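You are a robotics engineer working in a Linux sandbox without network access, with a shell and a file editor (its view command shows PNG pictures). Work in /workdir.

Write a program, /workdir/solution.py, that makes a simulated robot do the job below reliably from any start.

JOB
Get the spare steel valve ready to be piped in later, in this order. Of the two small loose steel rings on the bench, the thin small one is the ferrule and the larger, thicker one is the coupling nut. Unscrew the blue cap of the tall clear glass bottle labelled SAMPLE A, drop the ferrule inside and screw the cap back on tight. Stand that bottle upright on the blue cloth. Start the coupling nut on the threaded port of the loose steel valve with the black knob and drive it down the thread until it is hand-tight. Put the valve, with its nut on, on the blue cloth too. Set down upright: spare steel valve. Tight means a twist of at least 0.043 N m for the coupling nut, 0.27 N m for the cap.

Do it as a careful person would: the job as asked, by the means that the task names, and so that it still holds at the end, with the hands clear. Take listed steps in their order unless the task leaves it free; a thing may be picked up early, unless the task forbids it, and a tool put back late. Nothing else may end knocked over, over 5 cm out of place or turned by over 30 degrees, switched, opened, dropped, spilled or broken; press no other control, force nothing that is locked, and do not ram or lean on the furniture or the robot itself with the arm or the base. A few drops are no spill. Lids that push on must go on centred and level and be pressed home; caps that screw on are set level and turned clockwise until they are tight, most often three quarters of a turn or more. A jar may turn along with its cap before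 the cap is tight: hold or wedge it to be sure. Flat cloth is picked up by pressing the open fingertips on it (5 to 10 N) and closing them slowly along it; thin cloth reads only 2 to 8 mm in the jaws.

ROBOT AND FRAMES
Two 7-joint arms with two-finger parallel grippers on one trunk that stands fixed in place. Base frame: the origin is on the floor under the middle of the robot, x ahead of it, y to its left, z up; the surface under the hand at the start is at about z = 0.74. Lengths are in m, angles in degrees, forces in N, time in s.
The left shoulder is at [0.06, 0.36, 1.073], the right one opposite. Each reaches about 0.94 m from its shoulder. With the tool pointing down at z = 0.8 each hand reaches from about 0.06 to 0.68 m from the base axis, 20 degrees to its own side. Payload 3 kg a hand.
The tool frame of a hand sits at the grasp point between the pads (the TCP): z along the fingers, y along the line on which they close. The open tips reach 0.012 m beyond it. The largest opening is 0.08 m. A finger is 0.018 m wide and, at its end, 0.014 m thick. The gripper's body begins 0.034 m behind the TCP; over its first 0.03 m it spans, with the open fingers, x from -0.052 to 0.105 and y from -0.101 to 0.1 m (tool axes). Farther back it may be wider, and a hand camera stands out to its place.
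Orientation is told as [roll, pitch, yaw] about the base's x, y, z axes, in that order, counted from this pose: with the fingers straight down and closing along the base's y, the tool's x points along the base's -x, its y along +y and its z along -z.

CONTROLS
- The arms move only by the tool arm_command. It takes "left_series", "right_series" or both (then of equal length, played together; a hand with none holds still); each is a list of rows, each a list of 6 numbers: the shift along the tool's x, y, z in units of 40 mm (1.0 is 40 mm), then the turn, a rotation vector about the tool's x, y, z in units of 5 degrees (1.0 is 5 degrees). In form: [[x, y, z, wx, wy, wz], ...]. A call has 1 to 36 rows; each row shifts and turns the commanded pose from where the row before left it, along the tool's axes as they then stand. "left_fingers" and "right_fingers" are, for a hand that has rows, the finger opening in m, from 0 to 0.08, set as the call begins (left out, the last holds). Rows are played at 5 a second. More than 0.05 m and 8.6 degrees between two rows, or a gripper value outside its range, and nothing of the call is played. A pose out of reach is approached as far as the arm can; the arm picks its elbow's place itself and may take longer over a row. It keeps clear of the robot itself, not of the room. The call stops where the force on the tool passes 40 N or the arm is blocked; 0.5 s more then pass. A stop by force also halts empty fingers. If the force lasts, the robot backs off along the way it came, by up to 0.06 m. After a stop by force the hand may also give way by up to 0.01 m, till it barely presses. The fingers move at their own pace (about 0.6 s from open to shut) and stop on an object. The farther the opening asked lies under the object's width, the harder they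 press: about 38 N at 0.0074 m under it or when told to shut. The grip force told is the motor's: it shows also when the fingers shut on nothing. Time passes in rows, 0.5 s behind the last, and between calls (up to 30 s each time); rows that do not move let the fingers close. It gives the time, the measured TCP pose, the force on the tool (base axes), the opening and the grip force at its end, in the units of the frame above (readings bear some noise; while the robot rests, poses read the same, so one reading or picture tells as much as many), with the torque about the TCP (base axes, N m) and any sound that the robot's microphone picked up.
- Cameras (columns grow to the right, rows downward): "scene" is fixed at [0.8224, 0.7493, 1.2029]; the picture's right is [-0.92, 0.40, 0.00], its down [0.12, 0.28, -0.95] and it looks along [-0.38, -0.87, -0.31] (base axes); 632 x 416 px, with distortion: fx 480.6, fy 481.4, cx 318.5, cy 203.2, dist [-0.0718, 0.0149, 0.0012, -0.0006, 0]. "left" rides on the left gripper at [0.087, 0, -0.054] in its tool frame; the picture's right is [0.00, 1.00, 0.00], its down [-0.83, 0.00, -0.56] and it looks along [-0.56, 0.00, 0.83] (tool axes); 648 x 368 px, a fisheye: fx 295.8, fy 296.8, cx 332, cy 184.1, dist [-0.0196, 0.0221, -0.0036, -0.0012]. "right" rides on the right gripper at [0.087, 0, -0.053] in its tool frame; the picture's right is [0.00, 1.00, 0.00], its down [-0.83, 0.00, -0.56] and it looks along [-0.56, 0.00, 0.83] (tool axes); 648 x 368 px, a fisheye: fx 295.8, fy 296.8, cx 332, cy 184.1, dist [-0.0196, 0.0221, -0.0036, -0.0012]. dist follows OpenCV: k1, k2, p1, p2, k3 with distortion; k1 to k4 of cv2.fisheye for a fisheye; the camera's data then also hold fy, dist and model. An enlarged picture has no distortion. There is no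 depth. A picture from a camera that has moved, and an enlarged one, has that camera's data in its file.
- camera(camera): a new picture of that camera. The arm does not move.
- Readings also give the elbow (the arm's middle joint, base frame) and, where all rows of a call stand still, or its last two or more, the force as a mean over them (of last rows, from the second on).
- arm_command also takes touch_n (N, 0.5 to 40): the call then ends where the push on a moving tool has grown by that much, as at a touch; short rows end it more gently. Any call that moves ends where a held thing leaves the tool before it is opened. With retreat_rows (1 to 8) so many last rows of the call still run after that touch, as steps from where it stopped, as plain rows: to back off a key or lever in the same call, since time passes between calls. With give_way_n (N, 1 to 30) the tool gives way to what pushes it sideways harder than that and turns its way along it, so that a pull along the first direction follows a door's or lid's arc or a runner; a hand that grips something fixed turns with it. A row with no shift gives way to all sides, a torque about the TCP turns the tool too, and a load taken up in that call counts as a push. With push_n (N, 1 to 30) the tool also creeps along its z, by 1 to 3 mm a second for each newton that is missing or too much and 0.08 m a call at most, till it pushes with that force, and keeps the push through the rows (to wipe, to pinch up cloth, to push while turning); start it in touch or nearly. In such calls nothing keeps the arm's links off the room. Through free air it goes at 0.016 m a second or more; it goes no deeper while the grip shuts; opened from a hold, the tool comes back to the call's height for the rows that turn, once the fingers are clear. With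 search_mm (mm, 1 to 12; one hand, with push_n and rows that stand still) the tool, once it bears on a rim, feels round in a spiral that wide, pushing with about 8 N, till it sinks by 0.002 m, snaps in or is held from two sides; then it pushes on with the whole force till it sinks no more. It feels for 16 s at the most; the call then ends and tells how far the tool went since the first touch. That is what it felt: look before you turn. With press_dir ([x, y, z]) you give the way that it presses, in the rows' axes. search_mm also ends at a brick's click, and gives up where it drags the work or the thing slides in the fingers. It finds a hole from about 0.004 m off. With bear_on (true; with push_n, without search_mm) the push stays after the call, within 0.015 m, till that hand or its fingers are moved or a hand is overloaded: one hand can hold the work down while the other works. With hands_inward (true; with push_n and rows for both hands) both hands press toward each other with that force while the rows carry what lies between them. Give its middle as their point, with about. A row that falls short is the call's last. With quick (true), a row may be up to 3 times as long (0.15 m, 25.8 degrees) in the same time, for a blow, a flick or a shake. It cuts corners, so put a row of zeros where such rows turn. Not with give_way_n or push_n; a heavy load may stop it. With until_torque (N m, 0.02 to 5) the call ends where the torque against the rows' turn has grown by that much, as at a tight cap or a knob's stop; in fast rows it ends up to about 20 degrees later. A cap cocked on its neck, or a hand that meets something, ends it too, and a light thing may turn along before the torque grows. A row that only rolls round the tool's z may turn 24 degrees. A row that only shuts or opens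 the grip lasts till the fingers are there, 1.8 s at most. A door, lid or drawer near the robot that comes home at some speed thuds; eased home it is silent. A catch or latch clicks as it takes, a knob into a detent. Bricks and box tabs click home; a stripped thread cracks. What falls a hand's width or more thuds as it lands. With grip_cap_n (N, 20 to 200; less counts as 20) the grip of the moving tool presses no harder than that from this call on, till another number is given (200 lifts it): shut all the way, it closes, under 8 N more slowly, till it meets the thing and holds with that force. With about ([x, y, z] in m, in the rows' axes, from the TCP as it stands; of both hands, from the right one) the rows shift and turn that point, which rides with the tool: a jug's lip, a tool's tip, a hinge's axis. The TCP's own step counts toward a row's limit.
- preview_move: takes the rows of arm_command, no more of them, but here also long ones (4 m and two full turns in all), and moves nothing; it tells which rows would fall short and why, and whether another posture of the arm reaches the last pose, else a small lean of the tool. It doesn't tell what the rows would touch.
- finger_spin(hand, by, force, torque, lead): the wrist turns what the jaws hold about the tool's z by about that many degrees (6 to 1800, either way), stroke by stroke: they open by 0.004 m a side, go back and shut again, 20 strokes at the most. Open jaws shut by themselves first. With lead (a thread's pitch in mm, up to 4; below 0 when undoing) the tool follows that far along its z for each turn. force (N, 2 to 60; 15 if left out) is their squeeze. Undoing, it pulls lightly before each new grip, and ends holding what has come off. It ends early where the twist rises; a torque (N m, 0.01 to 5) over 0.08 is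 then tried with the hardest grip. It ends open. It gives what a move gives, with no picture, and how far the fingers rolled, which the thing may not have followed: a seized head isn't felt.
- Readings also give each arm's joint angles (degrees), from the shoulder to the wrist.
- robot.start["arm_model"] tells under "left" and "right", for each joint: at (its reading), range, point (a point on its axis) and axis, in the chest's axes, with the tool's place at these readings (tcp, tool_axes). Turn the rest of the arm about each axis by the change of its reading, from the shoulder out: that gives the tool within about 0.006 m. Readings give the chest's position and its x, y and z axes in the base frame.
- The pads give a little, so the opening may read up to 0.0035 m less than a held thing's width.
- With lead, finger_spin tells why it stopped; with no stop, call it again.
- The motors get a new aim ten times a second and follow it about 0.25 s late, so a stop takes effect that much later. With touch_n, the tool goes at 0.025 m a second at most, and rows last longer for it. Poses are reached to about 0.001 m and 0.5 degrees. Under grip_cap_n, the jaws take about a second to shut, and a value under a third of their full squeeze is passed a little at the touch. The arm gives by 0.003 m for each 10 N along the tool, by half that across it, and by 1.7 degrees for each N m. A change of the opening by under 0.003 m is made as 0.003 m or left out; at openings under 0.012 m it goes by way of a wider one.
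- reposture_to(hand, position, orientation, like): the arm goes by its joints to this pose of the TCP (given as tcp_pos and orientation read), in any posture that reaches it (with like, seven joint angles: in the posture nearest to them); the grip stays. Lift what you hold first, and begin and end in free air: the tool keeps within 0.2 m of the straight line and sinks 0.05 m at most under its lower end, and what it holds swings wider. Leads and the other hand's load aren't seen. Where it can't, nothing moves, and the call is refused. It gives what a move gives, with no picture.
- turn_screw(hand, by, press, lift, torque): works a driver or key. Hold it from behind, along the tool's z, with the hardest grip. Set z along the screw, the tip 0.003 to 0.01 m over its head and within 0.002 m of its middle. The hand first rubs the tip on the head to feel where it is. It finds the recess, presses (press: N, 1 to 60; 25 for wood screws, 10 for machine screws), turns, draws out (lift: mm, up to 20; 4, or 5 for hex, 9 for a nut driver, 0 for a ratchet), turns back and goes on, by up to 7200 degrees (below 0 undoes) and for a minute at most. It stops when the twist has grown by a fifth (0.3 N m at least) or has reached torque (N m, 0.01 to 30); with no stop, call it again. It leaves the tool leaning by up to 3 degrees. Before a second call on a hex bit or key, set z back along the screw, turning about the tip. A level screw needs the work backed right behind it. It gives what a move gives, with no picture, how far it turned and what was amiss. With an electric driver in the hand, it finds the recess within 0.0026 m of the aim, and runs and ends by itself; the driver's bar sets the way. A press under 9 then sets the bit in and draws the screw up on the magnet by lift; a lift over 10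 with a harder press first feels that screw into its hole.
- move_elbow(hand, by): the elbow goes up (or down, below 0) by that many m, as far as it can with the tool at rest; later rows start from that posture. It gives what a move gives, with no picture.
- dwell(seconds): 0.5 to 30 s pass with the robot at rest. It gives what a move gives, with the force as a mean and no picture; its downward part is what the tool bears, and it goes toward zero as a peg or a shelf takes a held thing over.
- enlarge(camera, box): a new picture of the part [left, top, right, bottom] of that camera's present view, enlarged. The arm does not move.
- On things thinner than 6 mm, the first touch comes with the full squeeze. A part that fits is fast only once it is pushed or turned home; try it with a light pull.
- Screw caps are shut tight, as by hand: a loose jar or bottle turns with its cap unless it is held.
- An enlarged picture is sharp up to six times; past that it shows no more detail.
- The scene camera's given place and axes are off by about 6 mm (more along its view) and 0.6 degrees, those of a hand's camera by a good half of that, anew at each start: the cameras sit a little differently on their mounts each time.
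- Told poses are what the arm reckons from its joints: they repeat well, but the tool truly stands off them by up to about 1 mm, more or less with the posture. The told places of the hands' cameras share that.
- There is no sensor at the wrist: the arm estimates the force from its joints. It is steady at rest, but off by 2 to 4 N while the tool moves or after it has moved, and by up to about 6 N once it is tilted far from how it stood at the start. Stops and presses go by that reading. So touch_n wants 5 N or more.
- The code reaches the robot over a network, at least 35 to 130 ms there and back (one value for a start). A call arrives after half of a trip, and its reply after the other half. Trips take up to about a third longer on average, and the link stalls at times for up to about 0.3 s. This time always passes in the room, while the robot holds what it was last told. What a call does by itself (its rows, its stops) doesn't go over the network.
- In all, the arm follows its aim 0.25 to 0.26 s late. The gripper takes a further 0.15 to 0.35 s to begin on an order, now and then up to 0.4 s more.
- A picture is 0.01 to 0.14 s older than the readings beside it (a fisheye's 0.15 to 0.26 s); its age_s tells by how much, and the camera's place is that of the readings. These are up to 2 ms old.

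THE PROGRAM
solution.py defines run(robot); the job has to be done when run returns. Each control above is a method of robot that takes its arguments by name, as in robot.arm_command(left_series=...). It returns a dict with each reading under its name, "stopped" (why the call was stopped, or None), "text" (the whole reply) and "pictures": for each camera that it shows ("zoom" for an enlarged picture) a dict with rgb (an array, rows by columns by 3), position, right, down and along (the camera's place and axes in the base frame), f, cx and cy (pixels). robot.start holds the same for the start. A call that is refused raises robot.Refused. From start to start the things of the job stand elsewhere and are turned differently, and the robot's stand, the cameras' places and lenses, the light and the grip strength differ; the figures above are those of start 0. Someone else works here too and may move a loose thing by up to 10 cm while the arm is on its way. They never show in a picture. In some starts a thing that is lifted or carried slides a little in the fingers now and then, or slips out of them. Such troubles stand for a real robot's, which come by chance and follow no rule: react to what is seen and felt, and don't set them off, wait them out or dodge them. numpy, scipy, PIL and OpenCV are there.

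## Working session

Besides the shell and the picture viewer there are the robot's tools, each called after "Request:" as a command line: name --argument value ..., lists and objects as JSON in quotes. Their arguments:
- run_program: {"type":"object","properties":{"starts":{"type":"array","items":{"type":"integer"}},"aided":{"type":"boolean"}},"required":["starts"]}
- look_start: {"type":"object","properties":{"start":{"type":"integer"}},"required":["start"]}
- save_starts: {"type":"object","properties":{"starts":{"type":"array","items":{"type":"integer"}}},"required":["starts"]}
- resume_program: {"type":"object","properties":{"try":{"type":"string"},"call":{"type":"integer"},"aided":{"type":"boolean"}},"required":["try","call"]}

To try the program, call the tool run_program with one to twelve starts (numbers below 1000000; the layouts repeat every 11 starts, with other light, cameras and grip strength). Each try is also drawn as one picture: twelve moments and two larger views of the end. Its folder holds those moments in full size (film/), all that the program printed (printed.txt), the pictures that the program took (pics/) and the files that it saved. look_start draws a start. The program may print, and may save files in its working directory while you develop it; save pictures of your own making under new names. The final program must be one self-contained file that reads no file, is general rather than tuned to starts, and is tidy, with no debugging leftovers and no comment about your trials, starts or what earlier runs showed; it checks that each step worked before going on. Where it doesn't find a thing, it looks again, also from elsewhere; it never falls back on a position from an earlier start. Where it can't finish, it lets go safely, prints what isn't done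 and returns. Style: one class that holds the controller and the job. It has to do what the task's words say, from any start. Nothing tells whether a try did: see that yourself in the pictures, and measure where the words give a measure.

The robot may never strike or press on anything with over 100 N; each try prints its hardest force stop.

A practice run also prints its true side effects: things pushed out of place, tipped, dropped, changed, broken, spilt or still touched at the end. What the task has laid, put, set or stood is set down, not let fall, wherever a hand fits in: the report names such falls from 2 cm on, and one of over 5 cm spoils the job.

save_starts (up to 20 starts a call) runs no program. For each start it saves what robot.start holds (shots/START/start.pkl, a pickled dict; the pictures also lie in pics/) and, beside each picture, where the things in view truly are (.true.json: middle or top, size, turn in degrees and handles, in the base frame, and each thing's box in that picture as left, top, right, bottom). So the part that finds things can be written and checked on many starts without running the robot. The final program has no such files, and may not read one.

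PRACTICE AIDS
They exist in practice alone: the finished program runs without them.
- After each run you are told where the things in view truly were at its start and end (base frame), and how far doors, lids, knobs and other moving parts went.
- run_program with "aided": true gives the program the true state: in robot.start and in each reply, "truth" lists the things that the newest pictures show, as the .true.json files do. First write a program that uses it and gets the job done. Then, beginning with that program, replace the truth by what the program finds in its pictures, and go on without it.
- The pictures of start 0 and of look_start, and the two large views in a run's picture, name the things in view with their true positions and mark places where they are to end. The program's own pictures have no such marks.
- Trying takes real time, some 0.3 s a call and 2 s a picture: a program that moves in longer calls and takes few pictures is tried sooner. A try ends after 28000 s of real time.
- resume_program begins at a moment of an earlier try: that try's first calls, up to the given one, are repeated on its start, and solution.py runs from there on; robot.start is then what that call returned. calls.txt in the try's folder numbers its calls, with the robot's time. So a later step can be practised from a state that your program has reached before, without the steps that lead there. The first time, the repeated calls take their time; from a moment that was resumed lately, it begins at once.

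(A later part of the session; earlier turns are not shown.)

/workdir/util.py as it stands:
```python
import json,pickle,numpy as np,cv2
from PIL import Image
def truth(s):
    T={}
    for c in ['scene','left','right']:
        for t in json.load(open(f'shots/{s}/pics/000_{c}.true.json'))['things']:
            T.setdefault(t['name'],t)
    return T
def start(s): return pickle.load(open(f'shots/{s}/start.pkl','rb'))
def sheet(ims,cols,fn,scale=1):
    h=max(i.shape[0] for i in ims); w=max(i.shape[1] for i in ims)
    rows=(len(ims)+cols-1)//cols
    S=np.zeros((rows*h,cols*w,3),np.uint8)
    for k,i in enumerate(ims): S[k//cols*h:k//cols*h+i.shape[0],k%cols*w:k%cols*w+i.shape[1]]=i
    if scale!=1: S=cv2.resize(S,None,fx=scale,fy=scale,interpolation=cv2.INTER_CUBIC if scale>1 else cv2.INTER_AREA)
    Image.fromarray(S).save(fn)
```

View /workdir/v/a0.png

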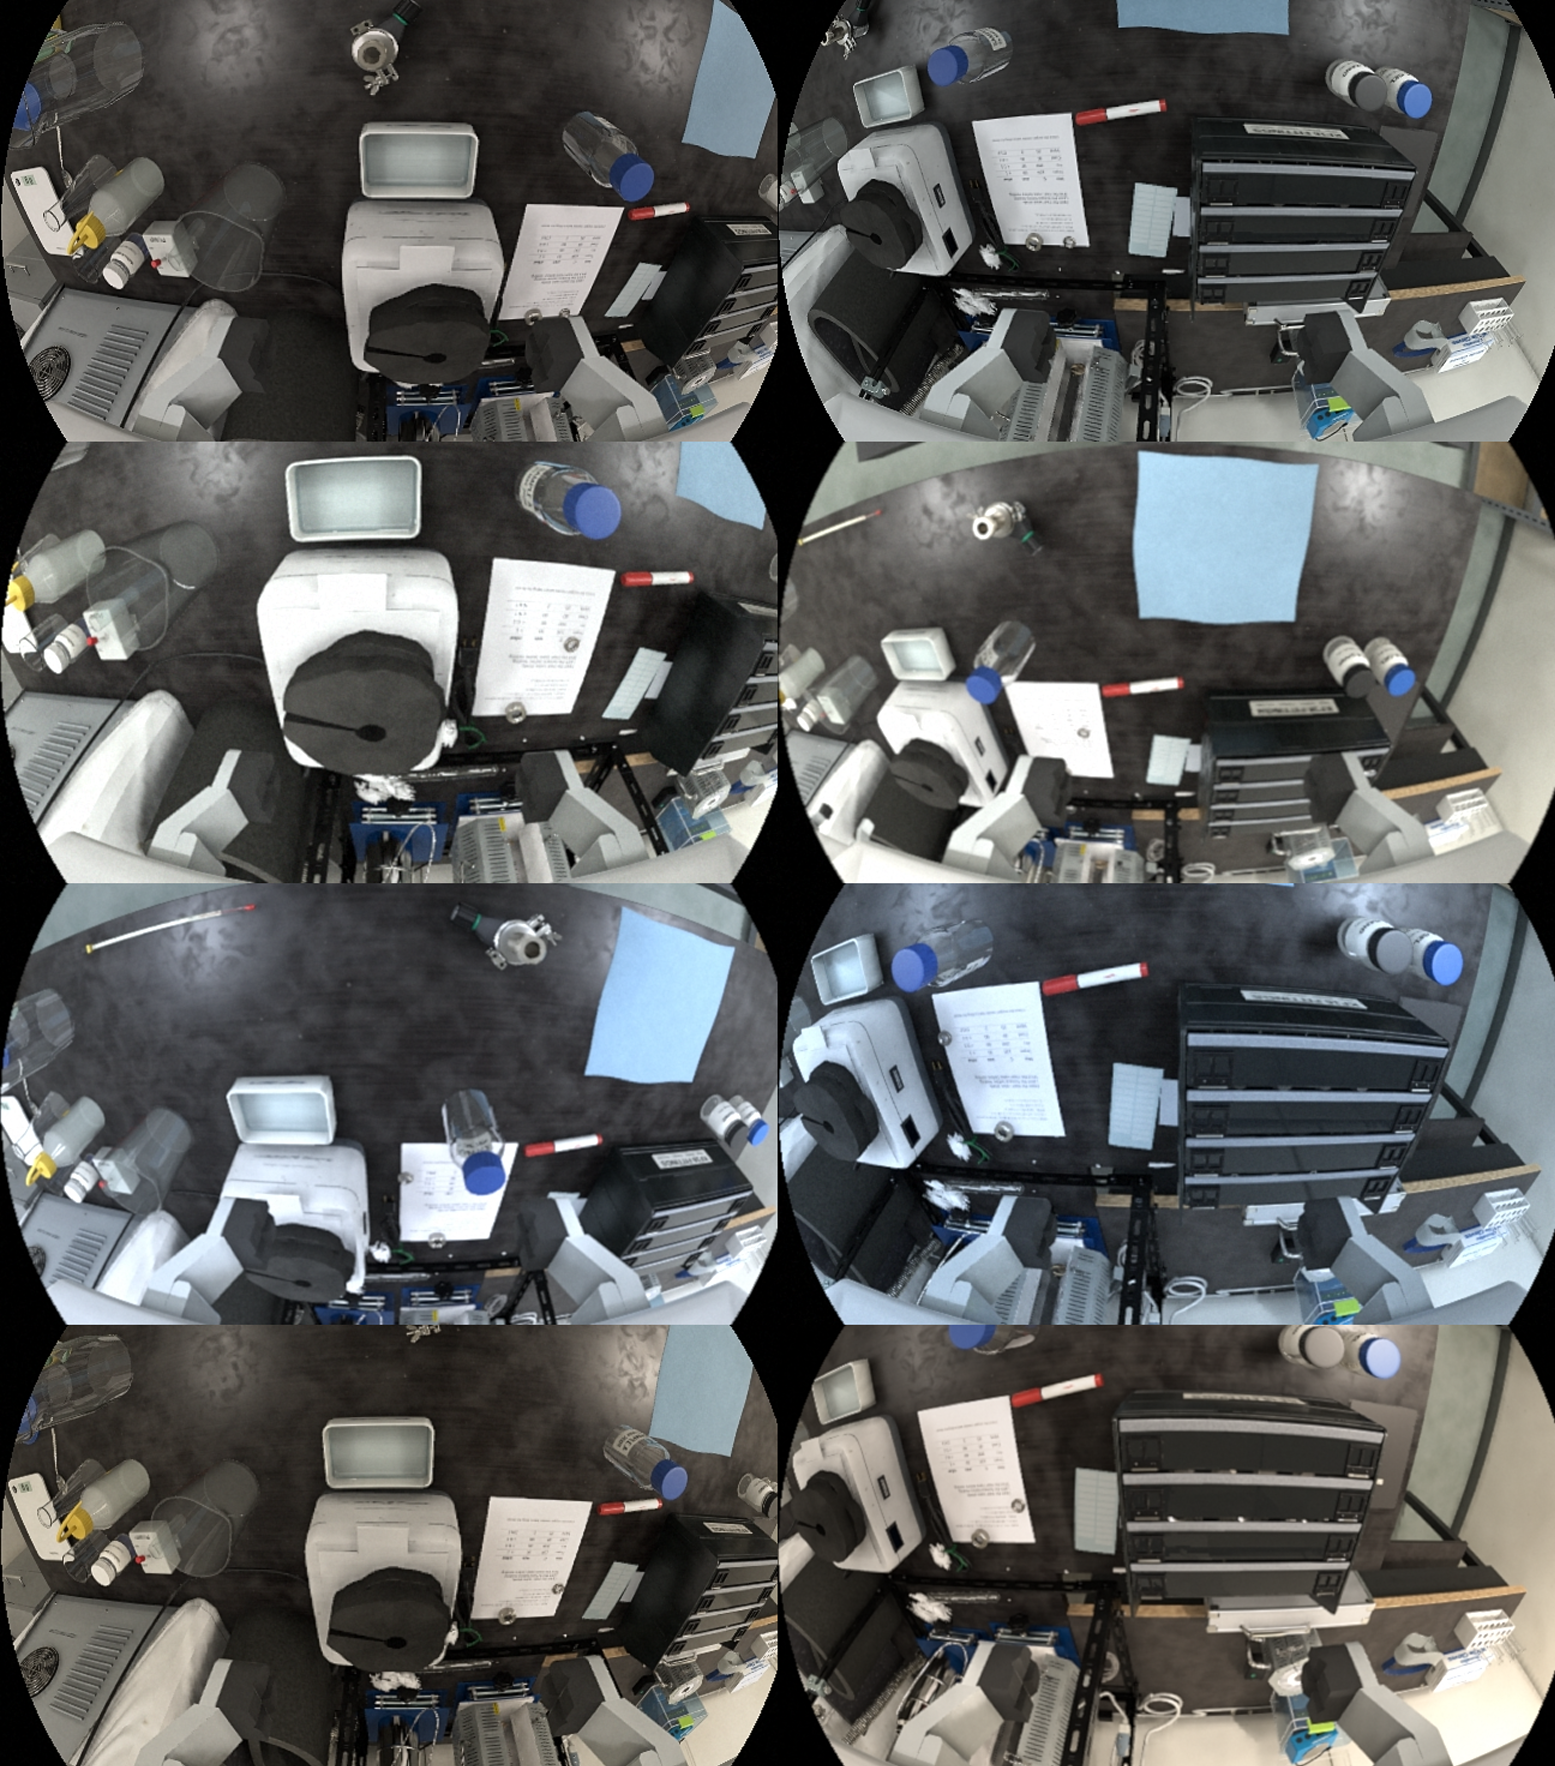

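View /workdir/v/a1.png

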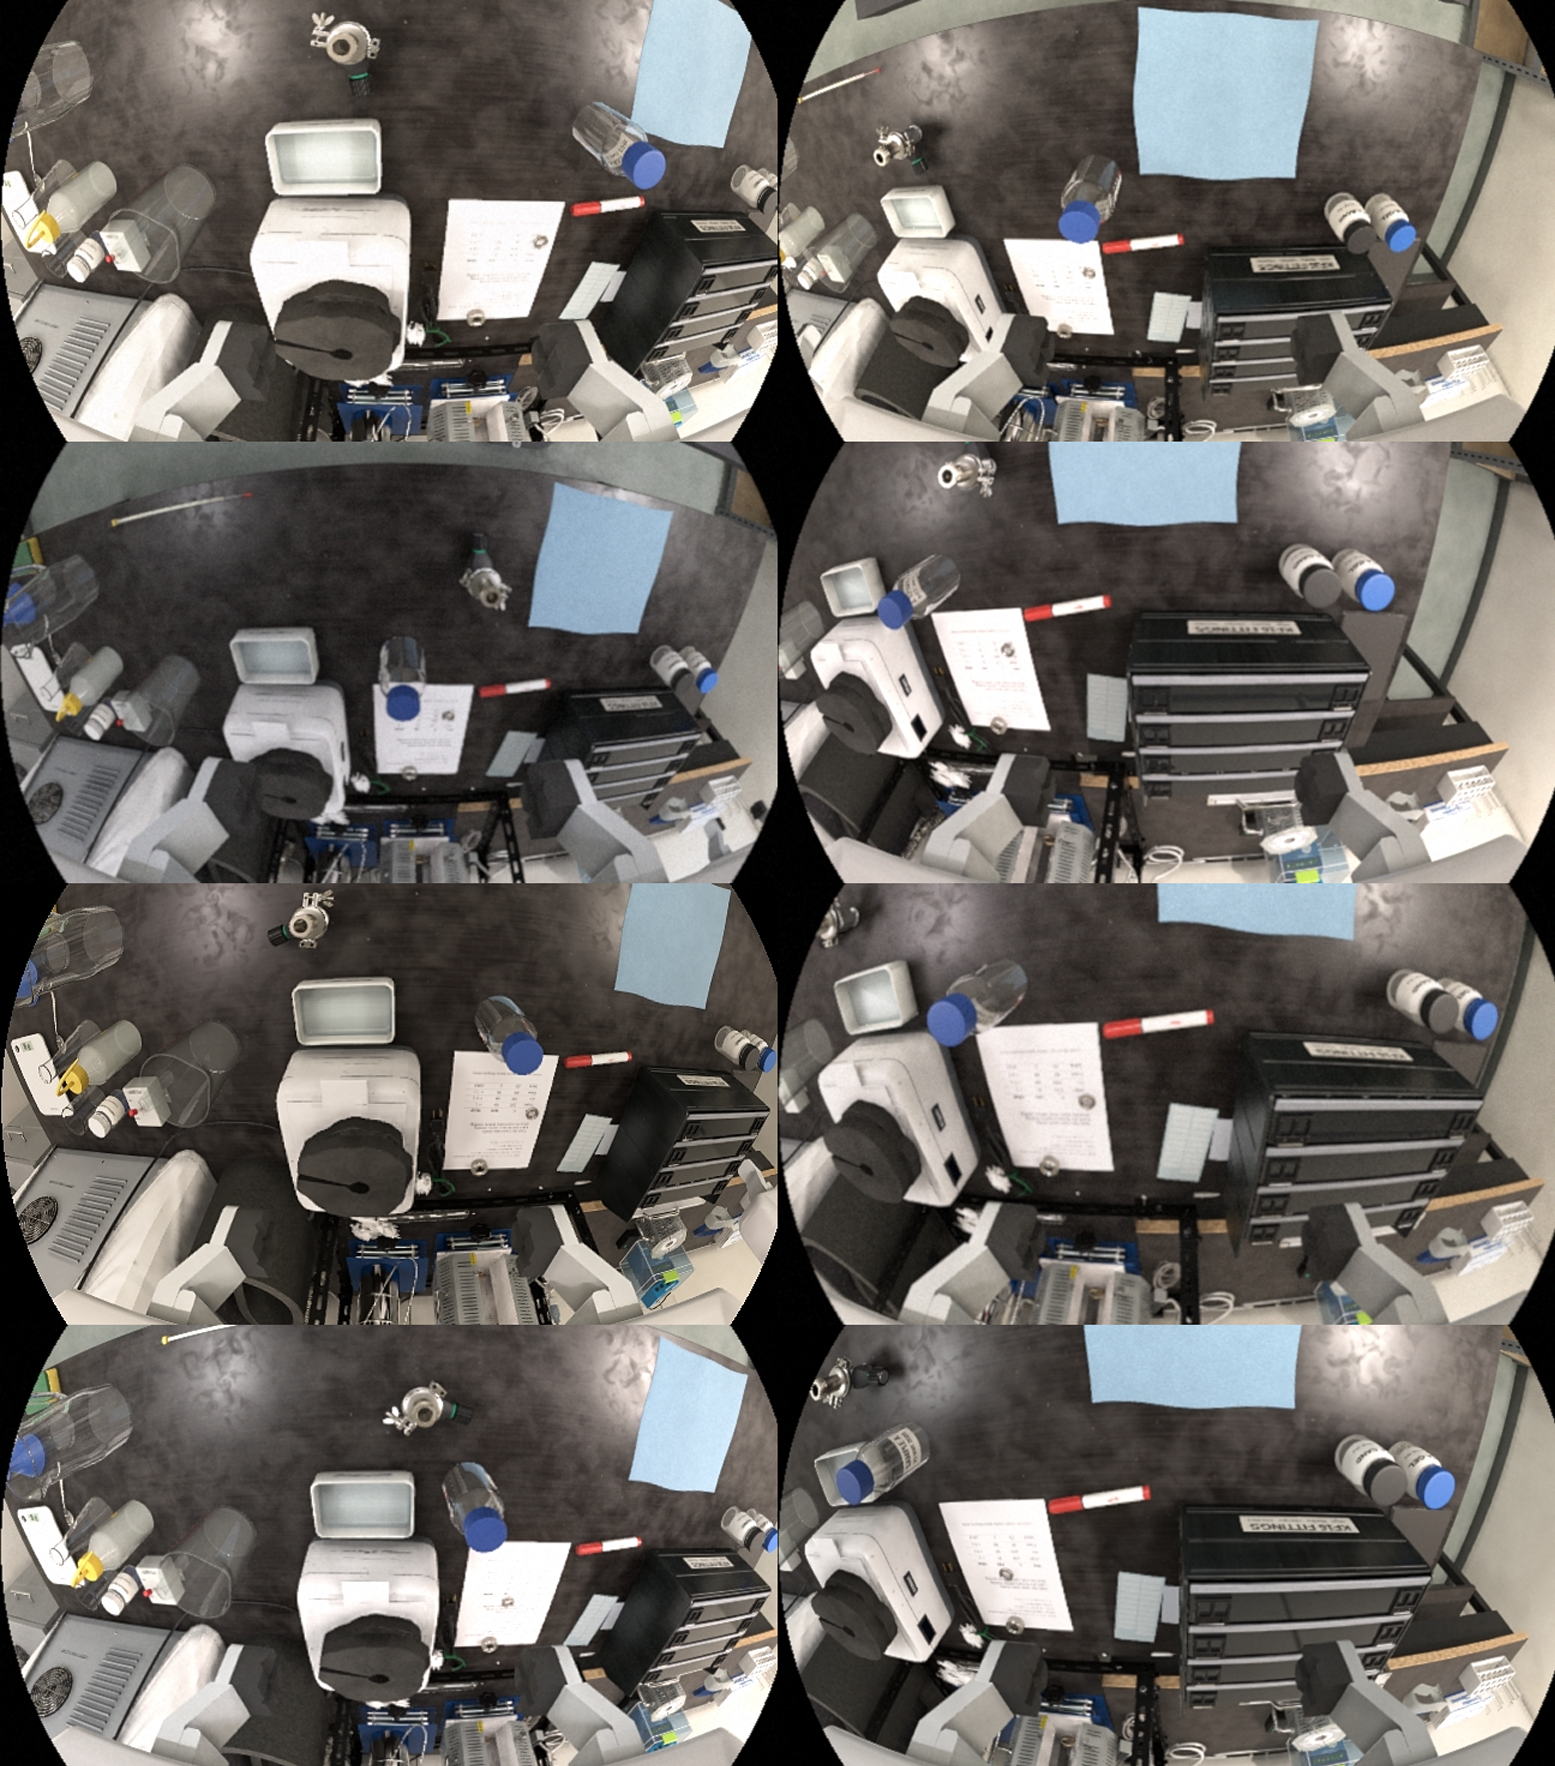

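View /workdir/v/a2.png

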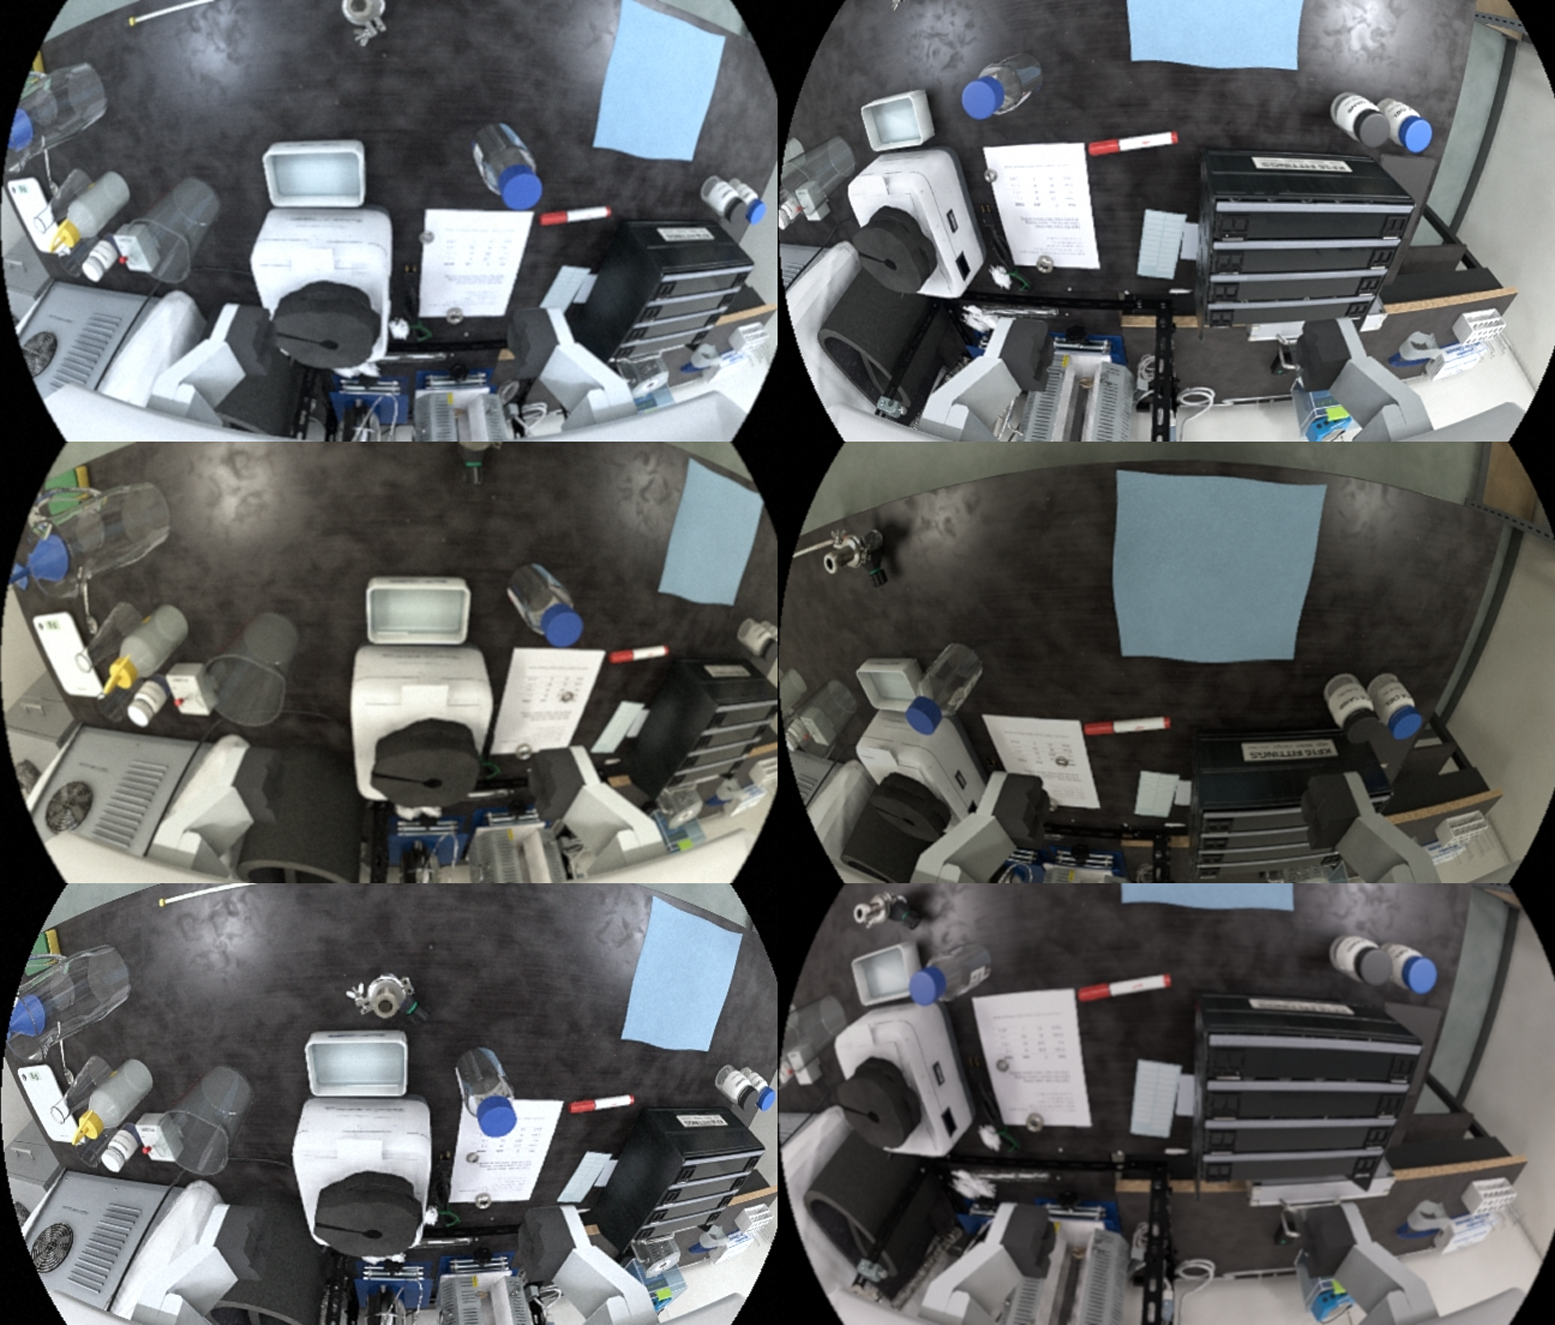

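```bash
cd /workdir; cat >> util.py <<'E'
def ray(p,uv):
    uv=np.asarray(uv,float).reshape(-1,1,2)
    K=np.array([[p['f'],0,p['cx']],[0,p.get('fy',p['f']),p['cy']],[0,0,1.]])
    m=p.get('model')
    if m=='fisheye':
        x=(uv[:,0,0]-K[0,2])/K[0,0]; y=(uv[:,0,1]-K[1,2])/K[1,1]
        rd=np.hypot(x,y)+1e-12; th=rd.copy(); k=p['dist']
        for _ in range(10): th=rd/(1+k[0]*th**2+k[1]*th**4+k[2]*th**6+k[3]*th**8)
        v=np.c_[x/rd*np.sin(th),y/rd*np.sin(th),np.cos(th)]
    else:
        n=cv2.undistortPoints(uv,K,np.array(p['dist'],float) if m else None)[:,0]
        v=np.c_[n,np.ones(len(n))]
    R=np.array([p['right'],p['down'],p['along']],float)
    v=v@R
    return v/np.linalg.norm(v,axis=1,keepdims=True)
def onplane(p,uv,z):
    v=ray(p,uv); c=np.array(p['position'])
    return c+v*((z-c[2])/v[:,2])[:,None]
def proj(p,P):
    P=np.asarray(P,float).reshape(-1,3)
    R=np.array([p['right'],p['down'],p['along']],float)
    c=(P-np.array(p['position']))@R.T
    m=p.get('model')
    if m=='fisheye':
        r=np.hypot(c[:,0],c[:,1])+1e-12; th=np.arctan2(r,c[:,2]); k=p['dist']
        d=th*(1+k[0]*th**2+k[1]*th**4+k[2]*th**6+k[3]*th**8)
        x=c[:,0]/r*d; y=c[:,1]/r*d
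    else:
        x=c[:,0]/c[:,2]; y=c[:,1]/c[:,2]
        if m:
            k1,k2,p1,p2,k3=p['dist']; r2=x*x+y*y; g=1+k1*r2+k2*r2**2+k3*r2**3
            x,y=x*g+2*p1*x*y+p2*(r2+2*x*x),y*g+p1*(r2+2*y*y)+2*p2*x*y
    return np.c_[x*p['f']+p['cx'],y*p.get('fy',p['f'])+p['cy']]
def ortho(p,x0,x1,y0,y1,z,res):
    xs=np.arange(x1,x0,-res); ys=np.arange(y1,y0,-res)
    X,Y=np.meshgrid(xs,ys,indexing='ij')
    uv=proj(p,np.c_[X.ravel(),Y.ravel(),np.full(X.size,z)]).astype(np.float32).reshape(*X.shape,2)
    return cv2.remap(p['rgb'],uv[...,0],uv[...,1],cv2.INTER_LINEAR)
def loadpic(fn):
    p=json.load(open(fn.replace('.png','.json'))); p['rgb']=np.array(Image.open(fn).convert('RGB')); return p
E
python3 -c "
from util import *
px={0:('left',(428/2,(1234-736)/2)),1:('left',((1034-778)/1.2,242/1.2)),2:('right',(515/1.2,(712-442)/1.2)),3:('left',((1004-778)/1.2,(1131-883)/1.2)),4:('left',((981-778)/1.2,(1538-1325)/1.2)),5:('right',(476/1.2,317/1.2)),6:('left',((998-778)/1.2,(725-442)/1.2)),7:('left',((1049-778)/1.2,(1166-883)/1.2)),8:('left',((1014-778)/1.2,(1624-1325)/1.2)),9:('left',((1045-778)/1.2,263/1.2)),10:('right',(524/1.2,(752-442)/1.2))}
for s,(c,uv) in px.items():
    p=start(s)['pictures'][c]; P=onplane(p,[uv],0.749)[0]; T=truth(s)
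    print(s,P.round(3),'cloth',T['wiping cloth']['centre'],'hor',np.hypot(P[0]-.06,P[1]+.36).round(3),'3d',np.linalg.norm(P-[.06,-.36,1.073]).round(3))
"
```

```text
0 [ 0.896 -0.161  0.749] cloth [0.417, 0.148, 0.741] hor 0.859 3d 0.918
1 [ 0.842 -0.207  0.749] cloth [0.367, 0.098, 0.741] hor 0.797 3d 0.861
2 [ 0.846 -0.219  0.749] cloth [0.367, 0.098, 0.741] hor 0.798 3d 0.861
3 [ 0.847 -0.309  0.749] cloth [0.367, -0.002, 0.741] hor 0.789 3d 0.853
4 [ 0.845 -0.217  0.749] cloth [0.367, 0.098, 0.741] hor 0.798 3d 0.861
5 [ 0.855 -0.209  0.749] cloth [0.367, 0.098, 0.741] hor 0.809 3d 0.872
6 [ 0.9   -0.366  0.749] cloth [0.417, -0.052, 0.741] hor 0.84 3d 0.9
7 [ 0.854 -0.223  0.749] cloth [0.367, 0.098, 0.741] hor 0.805 3d 0.868
8 [ 0.898 -0.172  0.749] cloth [0.417, 0.148, 0.741] hor 0.859 3d 0.918
9 [ 0.896 -0.268  0.749] cloth [0.417, 0.048, 0.741] hor 0.841 3d 0.902
10 [ 0.949 -0.209  0.749] cloth [0.467, 0.098, 0.741] hor 0.902 3d 0.958
```

```bash
cd /workdir; cat > base.py <<'E'
import numpy as np, cv2, json
from scipy.spatial.transform import Rotation as Rot
from PIL import Image
R0=np.diag([-1.,1.,-1.])
def rz(d): return Rot.from_euler('z',d,degrees=True).as_matrix()
def ori(yaw,tilt=0.,toward=0.):
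    """fingers lean by tilt toward azimuth"""
    a=np.radians(toward)
    return Rot.from_rotvec(np.radians(tilt)*np.array([np.sin(a),-np.cos(a),0])).as_matrix()@rz(yaw)@R0
def split(R):
    z=R[:,2]; ax=np.cross([0,0,-1.],z); s=np.linalg.norm(ax)
    v=ax/max(s,1e-9)*np.arctan2(s,-z[2])
    M=Rot.from_rotvec(-v).as_matrix()@R@R0
    return v,np.degrees(np.arctan2(M[1,0],M[0,0]))
class B:
    def __init__(s,robot):
        s.r=robot; s.last=dict(robot.start); s.n=0
    def call(s,name,**k):
        o=getattr(s.r,name)(**k)
        s.last.update({a:b for a,b in o.items()})
        if o.get('stopped'): print('STOP',name,o['stopped'])
        return o
    def pose(s,h):
        return np.array(s.last[h+'_tcp_pos']),Rot.from_euler('xyz',s.last[h+'_orientation'],degrees=True).as_matrix()@R0
    def branch(s,h,yaw,p):
        sg=1 if h=='left' else -1
        az=np.degrees(np.arctan2(p[1]-sg*.36,p[0]-.06))
        mid=az-sg*45
        return (yaw-mid+180)%360-180+mid
    def rows(s,h,ways,step=.04,turn=7.5,start=None):
        p,R=start or s.pose(h); out=[]
        for q,Q in ways:
            q=np.array(q,float); Q=R if Q is None else Q
            v0,y0=split(R); v1,y1=split(Q); y0=s.branch(h,y0,p); y1=s.branch(h,y1,q)
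            n=max(1,int(np.ceil(max(np.linalg.norm(q-p)/step,(abs(y1-y0)+np.degrees(np.linalg.norm(v1-v0)))/turn))))
            p0=p
            for i in range(1,n+1):
                t=i/n; pn=p0+(q-p0)*t; Rn=Rot.from_rotvec(v0+(v1-v0)*t).as_matrix()@rz(y0+(y1-y0)*t)@R0
                out.append([float(x) for x in np.r_[R.T@(pn-p)/.04,np.degrees(Rot.from_matrix(R.T@Rn).as_rotvec())/5]])
                p,R=pn,Rn
        return out
    def go(s,h,*ways,step=.04,turn=7.5,fingers=None,**k):
        rows=s.rows(h,ways,step,turn)
        for i in range(0,len(rows),36):
            a={h+'_series':rows[i:i+36],**k}
            if fingers is not None: a[h+'_fingers']=fingers
            o=s.call('arm_command',**a)
            if o['stopped']: break
        s.show(h,'go',np.round(ways[-1][0],4))
        return o
    def show(s,h,*a):
        L=s.last
        print(f"[{L['time_s']:.1f}]",h,*a,'->',L[h+'_tcp_pos'],L[h+'_orientation'],'F',L[h+'_wrist_force'],'T',L[h+'_torque'],'w',L[h+'_grip_width'],L[h+'_gripper_force'],'q',L[h+'_joint angles'])
    def grip(s,h,w,n=1,**k):
        o=s.call('arm_command',**{h+'_series':[[0]*6]*n,h+'_fingers':w},**k); s.show(h,'grip',w); return o
    def pic(s,c): return s.call('camera',camera=c)['pictures'][c]
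    def project(s,p,P):
        P=np.asarray(P,float).reshape(-1,3)
        c=(P-np.array(p['position']))@np.array([p['right'],p['down'],p['along']],float).T
        m=p.get('model')
        if m=='fisheye':
            r=np.hypot(c[:,0],c[:,1])+1e-12; th=np.arctan2(r,c[:,2]); k=p['dist']
            d=th*(1+k[0]*th**2+k[1]*th**4+k[2]*th**6+k[3]*th**8)
            x=c[:,0]/r*d; y=c[:,1]/r*d
        else:
            x=c[:,0]/c[:,2]; y=c[:,1]/c[:,2]
        return np.c_[x*p['f']+p['cx'],y*p.get('fy',p['f'])+p['cy']]
    def zoom(s,c,P,size,p=None):
        p=p or s.pic(c)
        u,v=s.project(p,P)[0]; hh=size/2*p['f']/np.linalg.norm(np.array(P)-p['position']); H,W=p['rgb'].shape[:2]; hw=hh*W/H
        box=[int(max(0,u-hw)),int(max(0,v-hh)),int(min(W,u+hw)),int(min(H,v+hh))]
        try: return s.call('enlarge',camera=c,box=box)['pictures']['zoom']
        except s.r.Refused as e: print('refused',box,e)
    def true(s,name):
        for t in s.r.start['truth']:
            if t['name']==name: return np.array(t['centre'])
E
cat > e1.py <<'E'
def run(robot):
    b=B(robot)
    print([t['name'] for t in robot.start['truth']])
    o=b.go('right',([.6,-.25,1.1],ori(0)))
    print(o['text'],list(o['pictures']))
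    nut=np.array([.949,-.209,.749])
    b.go('right',([.72,-.22,1.0],ori(0,15,10)))
    z=b.zoom('right',nut,.06); print({k:v for k,v in z.items() if k!='rgb'},z['rgb'].shape)
    print(b.last['text']); print(b.last.get('truth'))
    b.zoom('right',b.true('steel ferrule'),.06)
    b.go('right',([.72,-.22,1.05],ori(180,15,10)))
    b.go('right',([.82,-.21,.95],ori(190,35,10)))
    b.zoom('right',nut,.06); print(b.last.get('truth'))
    b.zoom('scene',b.pose('right')[0]+[-.04,0,.06],.3)
    for tilt in (30,40,47):
        for x in (.90,.92,.93,.94):
            rows=b.rows('right',[([x,-.21,.752],ori(190,tilt,10))])
            o=robot.preview_move(right_series=rows); print(tilt,x,o['text'])
    b.go('right',([.6,-.25,1.1],ori(180)))
    v=b.true('spare angle valve')
    b.go('right',(v+[0,0,.25],ori(90)),(v+[0,0,.13],ori(90)))
    b.zoom('right',v,.14)
    b.go('right',(v+[0,0.06,.13],ori(90,30,-90)))
    b.zoom('right',v,.14)
    b.go('right',(v+[0,0.14,.1],ori(90,10,-90)))
    b.zoom('right',v,.14)
    b.zoom('scene',v,.14)
    b.zoom('scene',b.true('lab bottle'),.18)
    print(list(o.keys()))
E
cat base.py e1.py > solution.py
```

```text
(no output)
```

Request:
run_program --starts '[10]' --aided true

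```text
start 10: the program ran to its end; ended at 21 s after 38 calls; force stops 0; side effects: none; picture: runs/002_start10/film.png
truly, at the start (base frame, m): lab bottle middle [0.592, -0.28, 0.808], turned 124.0 degrees; steel ferrule middle [0.81, -0.155, 0.744], turned -2.0 degrees; wiping cloth middle [0.467, 0.098, 0.741], its own corners [[0.344, 0.224, 0.741], [0.34, -0.015, 0.741], [0.581, -0.022, 0.741], [0.586, 0.217, 0.741]], 100% lying open; spare angle valve middle [0.378, -0.392, 0.79], turned -173.0 degrees; cap middle [0.592, -0.28, 0.869], turned 124.0 degrees; slit foam collar middle [0.815, -0.436, 0.907]; spare valve knob middle [0.432, -0.382, 0.764], turned to -0.0 degrees (shut 0.0, open 180.0); foam pad middle [0.812, -0.434, 0.882]; front organiser lid middle [0.747, 0.227, 0.896], turned to -0.0 degrees (shut 0.0, open 100.0); soapy water tray middle [0.628, -0.45, 0.761], turned -90.0 degrees; lid middle [0.64, 0.31, 0.829], turned -90.0 degrees; ultrasonic cleaner lid middle [0.812, -0.446, 0.867], turned to -0.0 degrees (shut 0.0, open 100.0)
truly, at the end (base frame, m): lab bottle middle [0.592, -0.28, 0.808], turned 124.0 degrees; steel ferrule middle [0.81, -0.155, 0.744], turned -2.0 degrees; wiping cloth middle [0.467, 0.098, 0.741], its own corners [[0.344, 0.224, 0.741], [0.34, -0.015, 0.741], [0.581, -0.022, 0.741], [0.586, 0.217, 0.741]], 100% lying open; spare angle valve middle [0.378, -0.392, 0.79], turned -173.0 degrees; spare valve knob middle [0.432, -0.382, 0.764], turned to -0.0 degrees (shut 0.0, open 180.0); cap middle [0.592, -0.28, 0.869], turned 124.0 degrees; soapy water tray middle [0.628, -0.45, 0.761], turned -90.0 degrees; lab thermometer middle [0.36, -0.6, 0.745], turned -90.0 degrees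; marker pen middle [0.705, -0.025, 0.749], turned -82.0 degrees; front organiser lid middle [0.747, 0.227, 0.896], turned to -0.0 degrees (shut 0.0, open 100.0); lid middle [0.64, 0.31, 0.829], turned -90.0 degrees; ultrasonic cleaner start key middle [0.804, -0.343, 0.815], slid to -0.0 (shut 0.0, open 0.002)
truly, parts that move: spare valve knob turns from 0 (shut) to 180 (open) degrees: -0 at the start, -0 to -0 on the way, -0 at the end; front organiser lid turns from 0 (shut) to 100 (open) degrees: -0 at the start, -0 to -0 on the way, -0 at the end; ultrasonic cleaner lid turns from 0 (shut) to 100 (open) degrees: -0 at the start, -0 to -0 on the way, -0 at the end; ultrasonic cleaner start key slides from 0 (shut) to 2 (open) mm: -0 at the start, -0 to -0 on the way, -0 at the end
, {'name': 'cap', 'centre': [0.592, -0.28, 0.869], 'size': [0.047, 0.047, 0.026], 'yaw': 124.0, 'tilt': 0, 'foot_top_z': [0.856, 0.882]}, {'name': 'tied mains lead', 'centre': [0.957, -0.294, 0.748], 'corners': [[1.027, -0.287, 0.744], [1.023, -0.263, 0.744], [0.857, -0.308, 0.748], [0.857, -0.308, 0.748]], 'top_z': 0.755}, {'name': 'twist tie', 'centre': [0.971, -0.296, 0.751], 'size': [0.023, 0.005, 0.022], 'yaw': -90.0, 'tilt': 0, 'foot_top_z': [0.74, 0.762]}, {'name': 'small quartz wool tuft', 'centre': [0.986, -0.326, 0.753], 'corners': [[1.004, -0.333, 0.758], [0.987, -0.309, 0.755], [0.97, -0.315, 0.75], [0.98, -0.342, 0.753]], 'top_z': 0.765}, {'name': 'ultrasonic cleaner', 'centre': [0.821, -0.444, 0.802], 'size': [0.2, 0.25, 0.125], 'yaw': -91.0, 'tilt': 0, 'foot_top_z': [0.74, 0.865]}]
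30 0.9 every row is in reach
30 0.92 every row is in reach
30 0.93 right hand would fall short: row 6 (row 6: the arm is stretched; short by 0.012 m and 0.0 degrees; no clear posture reaches the last pose from here)
30 0.94 right hand would fall short: row 6 (row 6: the arm is stretched; short by 0.024 m and 0.0 degrees; no clear posture reaches the last pose from here)
40 0.9 every row is in reach
40 0.92 every row is in reach
40 0.93 every row is in reach
40 0.94 right hand would fall short: row 6 (row 6: the arm is stretched; short by 0.01 m and 0.0 degrees; no clear posture reaches the last pose from here)
47 0.9 every row is in reach
47 0.92 every row is in reach
47 0.93 every row is in reach
47 0.94 right hand would fall short: row 6 (row 6: the arm is stretched; short by 0.007 m and 0.0 degrees; no clear posture reaches the last pose from here)
[13.8] right go [ 0.6  -0.25  1.1 ] -> [0.5988, -0.2498, 1.0989] [-0.1, 0.5, 179.8] F [-0.8, 0.3, -1.1] T [-0.13, 0.0, 0.05] w 0.0801 0.0 q [-37.8, -1.6, 49.0, 115.7, 1.3, 64.9, -169.2]
[17.6] right go [ 0.378 -0.392  0.92 ] -> [0.3777, -0.3923, 0.9215] [0.2, 0.1, 90.1] F [-0.4, -0.6, 0.4] T [0.05, -0.06, -0.02] w 0.0801 0.0 q [-45.5, -32.8, 47.9, 167.4, 36.4, 42.4, -121.4]
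[19.3] right go [ 0.378 -0.332  0.92 ] -> [0.3777, -0.3328, 0.919] [-0.2, 29.9, 89.6] F [-0.3, -0.3, 0.0] T [0.07, -0.16, 0.11] w 0.0801 0.0 q [-45.6, -47.6, 76.1, 164.6, 25.3, 45.4, -90.5]
[20.6] right go [ 0.378 -0.252  0.89 ] -> [0.3776, -0.2517, 0.89] [-0.1, 10.2, 90.1] F [-0.7, -0.7, 0.5] T [0.2, -0.13, -0.04] w 0.0801 0.2 q [-40.3, -34.0, 74.0, 163.0, 38.6, 39.9, -93.7]
['stopped', 'text', 'right hand would fall short', 'truth', 'pictures']
```

```bash
cd /workdir; ls runs/002_start10 runs/002_start10/*/; cut -c1-900 runs/002_start10/printed.txt | head -40; cat runs/002_start10/calls.txt | cut -c1-150 | head -20
```

```text
runs/002_start10:
calls.txt
film
film.png
pics
printed.txt
solution.py

runs/002_start10/film/:
00_0s.png
01_9s.png
02_9s.png
03_11s.png
04_11s.png
05_18s.png
06_18s.png
07_21s.png
08_21s.png
09_21s.png
10_21s.png
11_21s.png

runs/002_start10/pics/:
000_left.json
000_left.png
000_right.json
000_right.png
000_scene.json
000_scene.png
003_right.json
003_right.png
004_zoom.json
004_zoom.png
005_right.json
005_right.png
006_zoom.json
006_zoom.png
010_right.json
010_right.png
011_zoom.json
011_zoom.png
012_scene.json
012_scene.png
013_zoom.json
013_zoom.png
029_right.json
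029_right.png
030_zoom.json
030_zoom.png
032_right.json
032_right.png
033_zoom.json
033_zoom.png
035_right.json
035_right.png
036_zoom.json
036_zoom.png
037_scene.json
037_scene.png
038_zoom.json
038_zoom.png
039_scene.json
039_scene.png
040_zoom.json
040_zoom.png
['lab bottle', 'steel ferrule', 'wiping cloth', 'spare angle valve', 'cap', 'slit foam collar', 'spare valve knob', 'foam pad', 'front organiser lid', 'soapy water tray', 'lid', 'ultrasonic cleaner lid']
[2.0] right go [ 0.6  -0.25  1.1 ] -> [0.6003, -0.2501, 1.0993] [-0.2, 0.1, 0.0] F [-0.9, -0.8, 0.1] T [-0.04, -0.14, 0.05] w 0.0801 0.0 q [-2.6, -0.4, 14.2, 114.7, 0.0, 65.8, 11.6]
time_s: 2.0
left_tcp_pos: [0.407, 0.0491, 1.094]
left_orientation: [0.1, 0.1, 0.0]
left_wrist_force: [0.1, 0.0, 0.8]
left_torque: [0.06, -0.06, 0.11]
left_grip_width: 0.0801
left_gripper_force: 0.0
left_joint angles: [31.8, -15.2, 9.4, 131.6, 2.7, 63.5, 39.6]
left_elbow: [0.0491, 0.3511, 1.3991]
right_tcp_pos: [0.6003, -0.2501, 1.0993]
right_orientation: [-0.2, 0.1, 0.0]
right_wrist_force: [-0.9, -0.8, 0.1]
right_torque: [-0.04, -0.14, 0.05]
right_grip_width: 0.0801
right_gripper_force: 0.0
right_joint angles: [-2.6, -0.4, 14.2, 114.7, 0.0, 65.8, 11.6]
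right_elbow: [0.1389, -0.3431, 1.3901]
right joints allow a turn about the tool's z of: [100.0, -220.0]
chest position: [-0.0001, -0.0002, 1.0732]
chest axes: [[1.0, 0.0001, 0.0001], [-0.0001, 1.0, 0.0002], [-0.0001, -0.0002, 1.0]] []
[3.5] right go [ 0.72 -0.22  1.  ] -> [0.7205, -0.2195, 0.9999] [2.8, -14.8, -0.4] F [-0.5, -0.3, 0.3] T [-0.02, -0.01, 0.01] w 0.0801 0.0 q [0.1, 19.5, 12.9, 108.2, -7.5, 37.9, 17.0]
{'position': array([ 0.6228, -0.2217,  1.0293]), 'right': array([-0.0069,  0.9988,  0.0484]), 'down': array([ 0.6551, -0.032 ,  0.7549]), 'along': array([ 0.7555,  0.0368, -0.6541]), 'f': 2417.3, 'cx': 344.4, 'cy': 312.5, 'age_s': 0.24} (648, 648, 3)
8.17 times; it has an f, cx and cy of its own
[{'name': 'lab bottle', 'centre': [0.592, -0.28, 0.808], 'size': [0.07, 0.07, 0.136], 'yaw': 124.0, 'tilt': 0, 'foot_top_z': [0.74, 0.876]}, {'name': 'steel ferrule', 'centre': [0.81, -0.155, 0.744], 'size': [0.025, 0.024, 0.008], 'yaw': -2.0, 'tilt': 0, 'foot_top_z': [0.74, 0.748]}, {'name': 'wiping cloth', 'centre': [0.467, 0.098, 0.741], 'corners': [[0.581, -0.022, 0.741], [0.586, 0.217, 0.741], [0.344, 0.224, 0.741], [0.34, -0.015, 0.741]], 'top_z': 0.742, 'own_corners': [[0.344, 0.224, 0.741], [0.34, -0.015, 0.741], [0.581, -0.022, 0.741], [0.586, 0.217, 0.741]], 'lies_open': 1.0}, {'name': 'spare angle valve', 'centre': [0.378, -0.392, 0.79], 'size': [0.081, 0.072, 0.1], 'yaw': -173.0, 'tilt': 0, 'foot_top_z': [0.74, 0.84]}, {'name': 'cap', 'centre': [0.592, -0.28, 0.869], 'size': [0.047, 0.047, 0.026], 'yaw': 124.0, 'tilt': 0, 'foot_top_z': [0.856, 0.882]}, {'name': 'ultrasonic cl
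[9.4] right go [ 0.72 -0.22  1.05] -> [0.7207, -0.2199, 1.05] [-2.9, 14.9, 179.5] F [-0.6, -1.0, -0.6] T [0.08, -0.05, -0.1] w 0.0801 0.1 q [-26.2, 20.6, 42.2, 104.9, -19.9, 45.7, -155.4]
[10.9] right go [ 0.82 -0.21  0.95] -> [0.8195, -0.21, 0.9491] [0.1, 34.6, -169.8] F [1.0, -0.1, -0.5] T [-0.09, 0.2, 0.01] w 0.0801 0.1 q [-13.4, 40.1, 26.2, 95.3, -45.0, 16.9, -148.2]
[{'name': 'lab bottle', 'centre': [0.592, -0.28, 0.808], 'size': [0.07, 0.07, 0.136], 'yaw': 124.0, 'tilt': 0, 'foot_top_z': [0.74, 0.876]}, {'name': 'steel ferrule', 'centre': [0.81, -0.155, 0.744], 'size': [0.025, 0.024, 0.008], 'yaw': -2.0, 'tilt': 0, 'foot_top_z': [0.74, 0.748]}, {'name': 'wiping cloth', 'centre': [0.467, 0.098, 0.741], 'corners': [[0.581, -0.022, 0.741], [0.586, 0.217, 0.741], [0.344, 0.224, 0.741], [0.34, -0.015, 0.741]], 'top_z': 0.742, 'own_corners': [[0.344, 0.224, 0.741], [0.34, -0.015, 0.741], [0.581, -0.022, 0.741], [0.586, 0.217, 0.741]], 'lies_open': 1.0}, {'name': 'spare angle valve', 'centre': [0.378, -0.392, 0.79], 'size': [0.081, 0.072, 0.1], 'yaw': -173.0, 'tilt': 0, 'foot_top_z': [0.74, 0.84]}, {'name': 'ultrasonic cleaner start key', 'centre': [0.804, -0.343, 0.815], 'handles': [[0.804, -0.341, 0.815]], 'moves': 'slides', 'axis': [-0.03, -1.0, 0.0], 
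30 0.9 every row is in reach
30 0.92 every row is in reach
30 0.93 right hand would fall short: row 6 (row 6: the arm is stretched; short by 0.012 m and 0.0 degrees; no clear posture reaches the last pose from here)
30 0.94 right hand would fall short: row 6 (row 6: the arm is stretched; short by 0.024 m and 0.0 degrees; no clear posture reaches the last pose from here)
40 0.9 every row is in reach
40 0.92 every row is in reach
40 0.93 every row is in reach
40 0.94 right hand would fall short: row 6 (row 6: the arm is stretched; short by 0.01 m and 0.0 degrees; no clear posture reaches the last pose from here)
47 0.9 every row is in reach
47 0.92 every row is in reach
47 0.93 every row is in reach
1 2.0 s arm_command
2 3.5 s arm_command
3 3.6 s camera
4 3.6 s enlarge
5 3.7 s camera
6 3.8 s enlarge
7 9.4 s arm_command
8 10.9 s arm_command
9 10.9 s camera
10 11.0 s enlarge
11 11.1 s camera
12 11.1 s enlarge
13 11.2 s preview_move
14 11.3 s preview_move
15 11.3 s preview_move
16 11.4 s preview_move
17 11.4 s preview_move
18 11.5 s preview_move
19 11.5 s preview_move
20 11.6 s preview_move
```

```bash
cd /workdir; cat > sh.py <<'E'
import sys,glob
from util import *
# sh.py run cols scale n1 n2 ...
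run=glob.glob('runs/'+sys.argv[1]+'*')[0]
fs=[]
for a in sys.argv[4:]:
    fs+=sorted(glob.glob(run+'/pics/'+(('%03d_'%int(a)) if a.isdigit() else a)+'*.png')) or sorted(glob.glob(run+'/'+a))
print([f.split('/')[-1] for f in fs])
sheet([np.array(Image.open(f).convert('RGB')) for f in fs],int(sys.argv[2]),'v/s.png',float(sys.argv[3]))
E
python3 sh.py 002 3 0.75 4 6 11 13 30 33 36 38 40
```

```text
['004_zoom.png', '006_zoom.png', '011_zoom.png', '013_zoom.png', '030_zoom.png', '033_zoom.png', '036_zoom.png', '038_zoom.png', '040_zoom.png']
```

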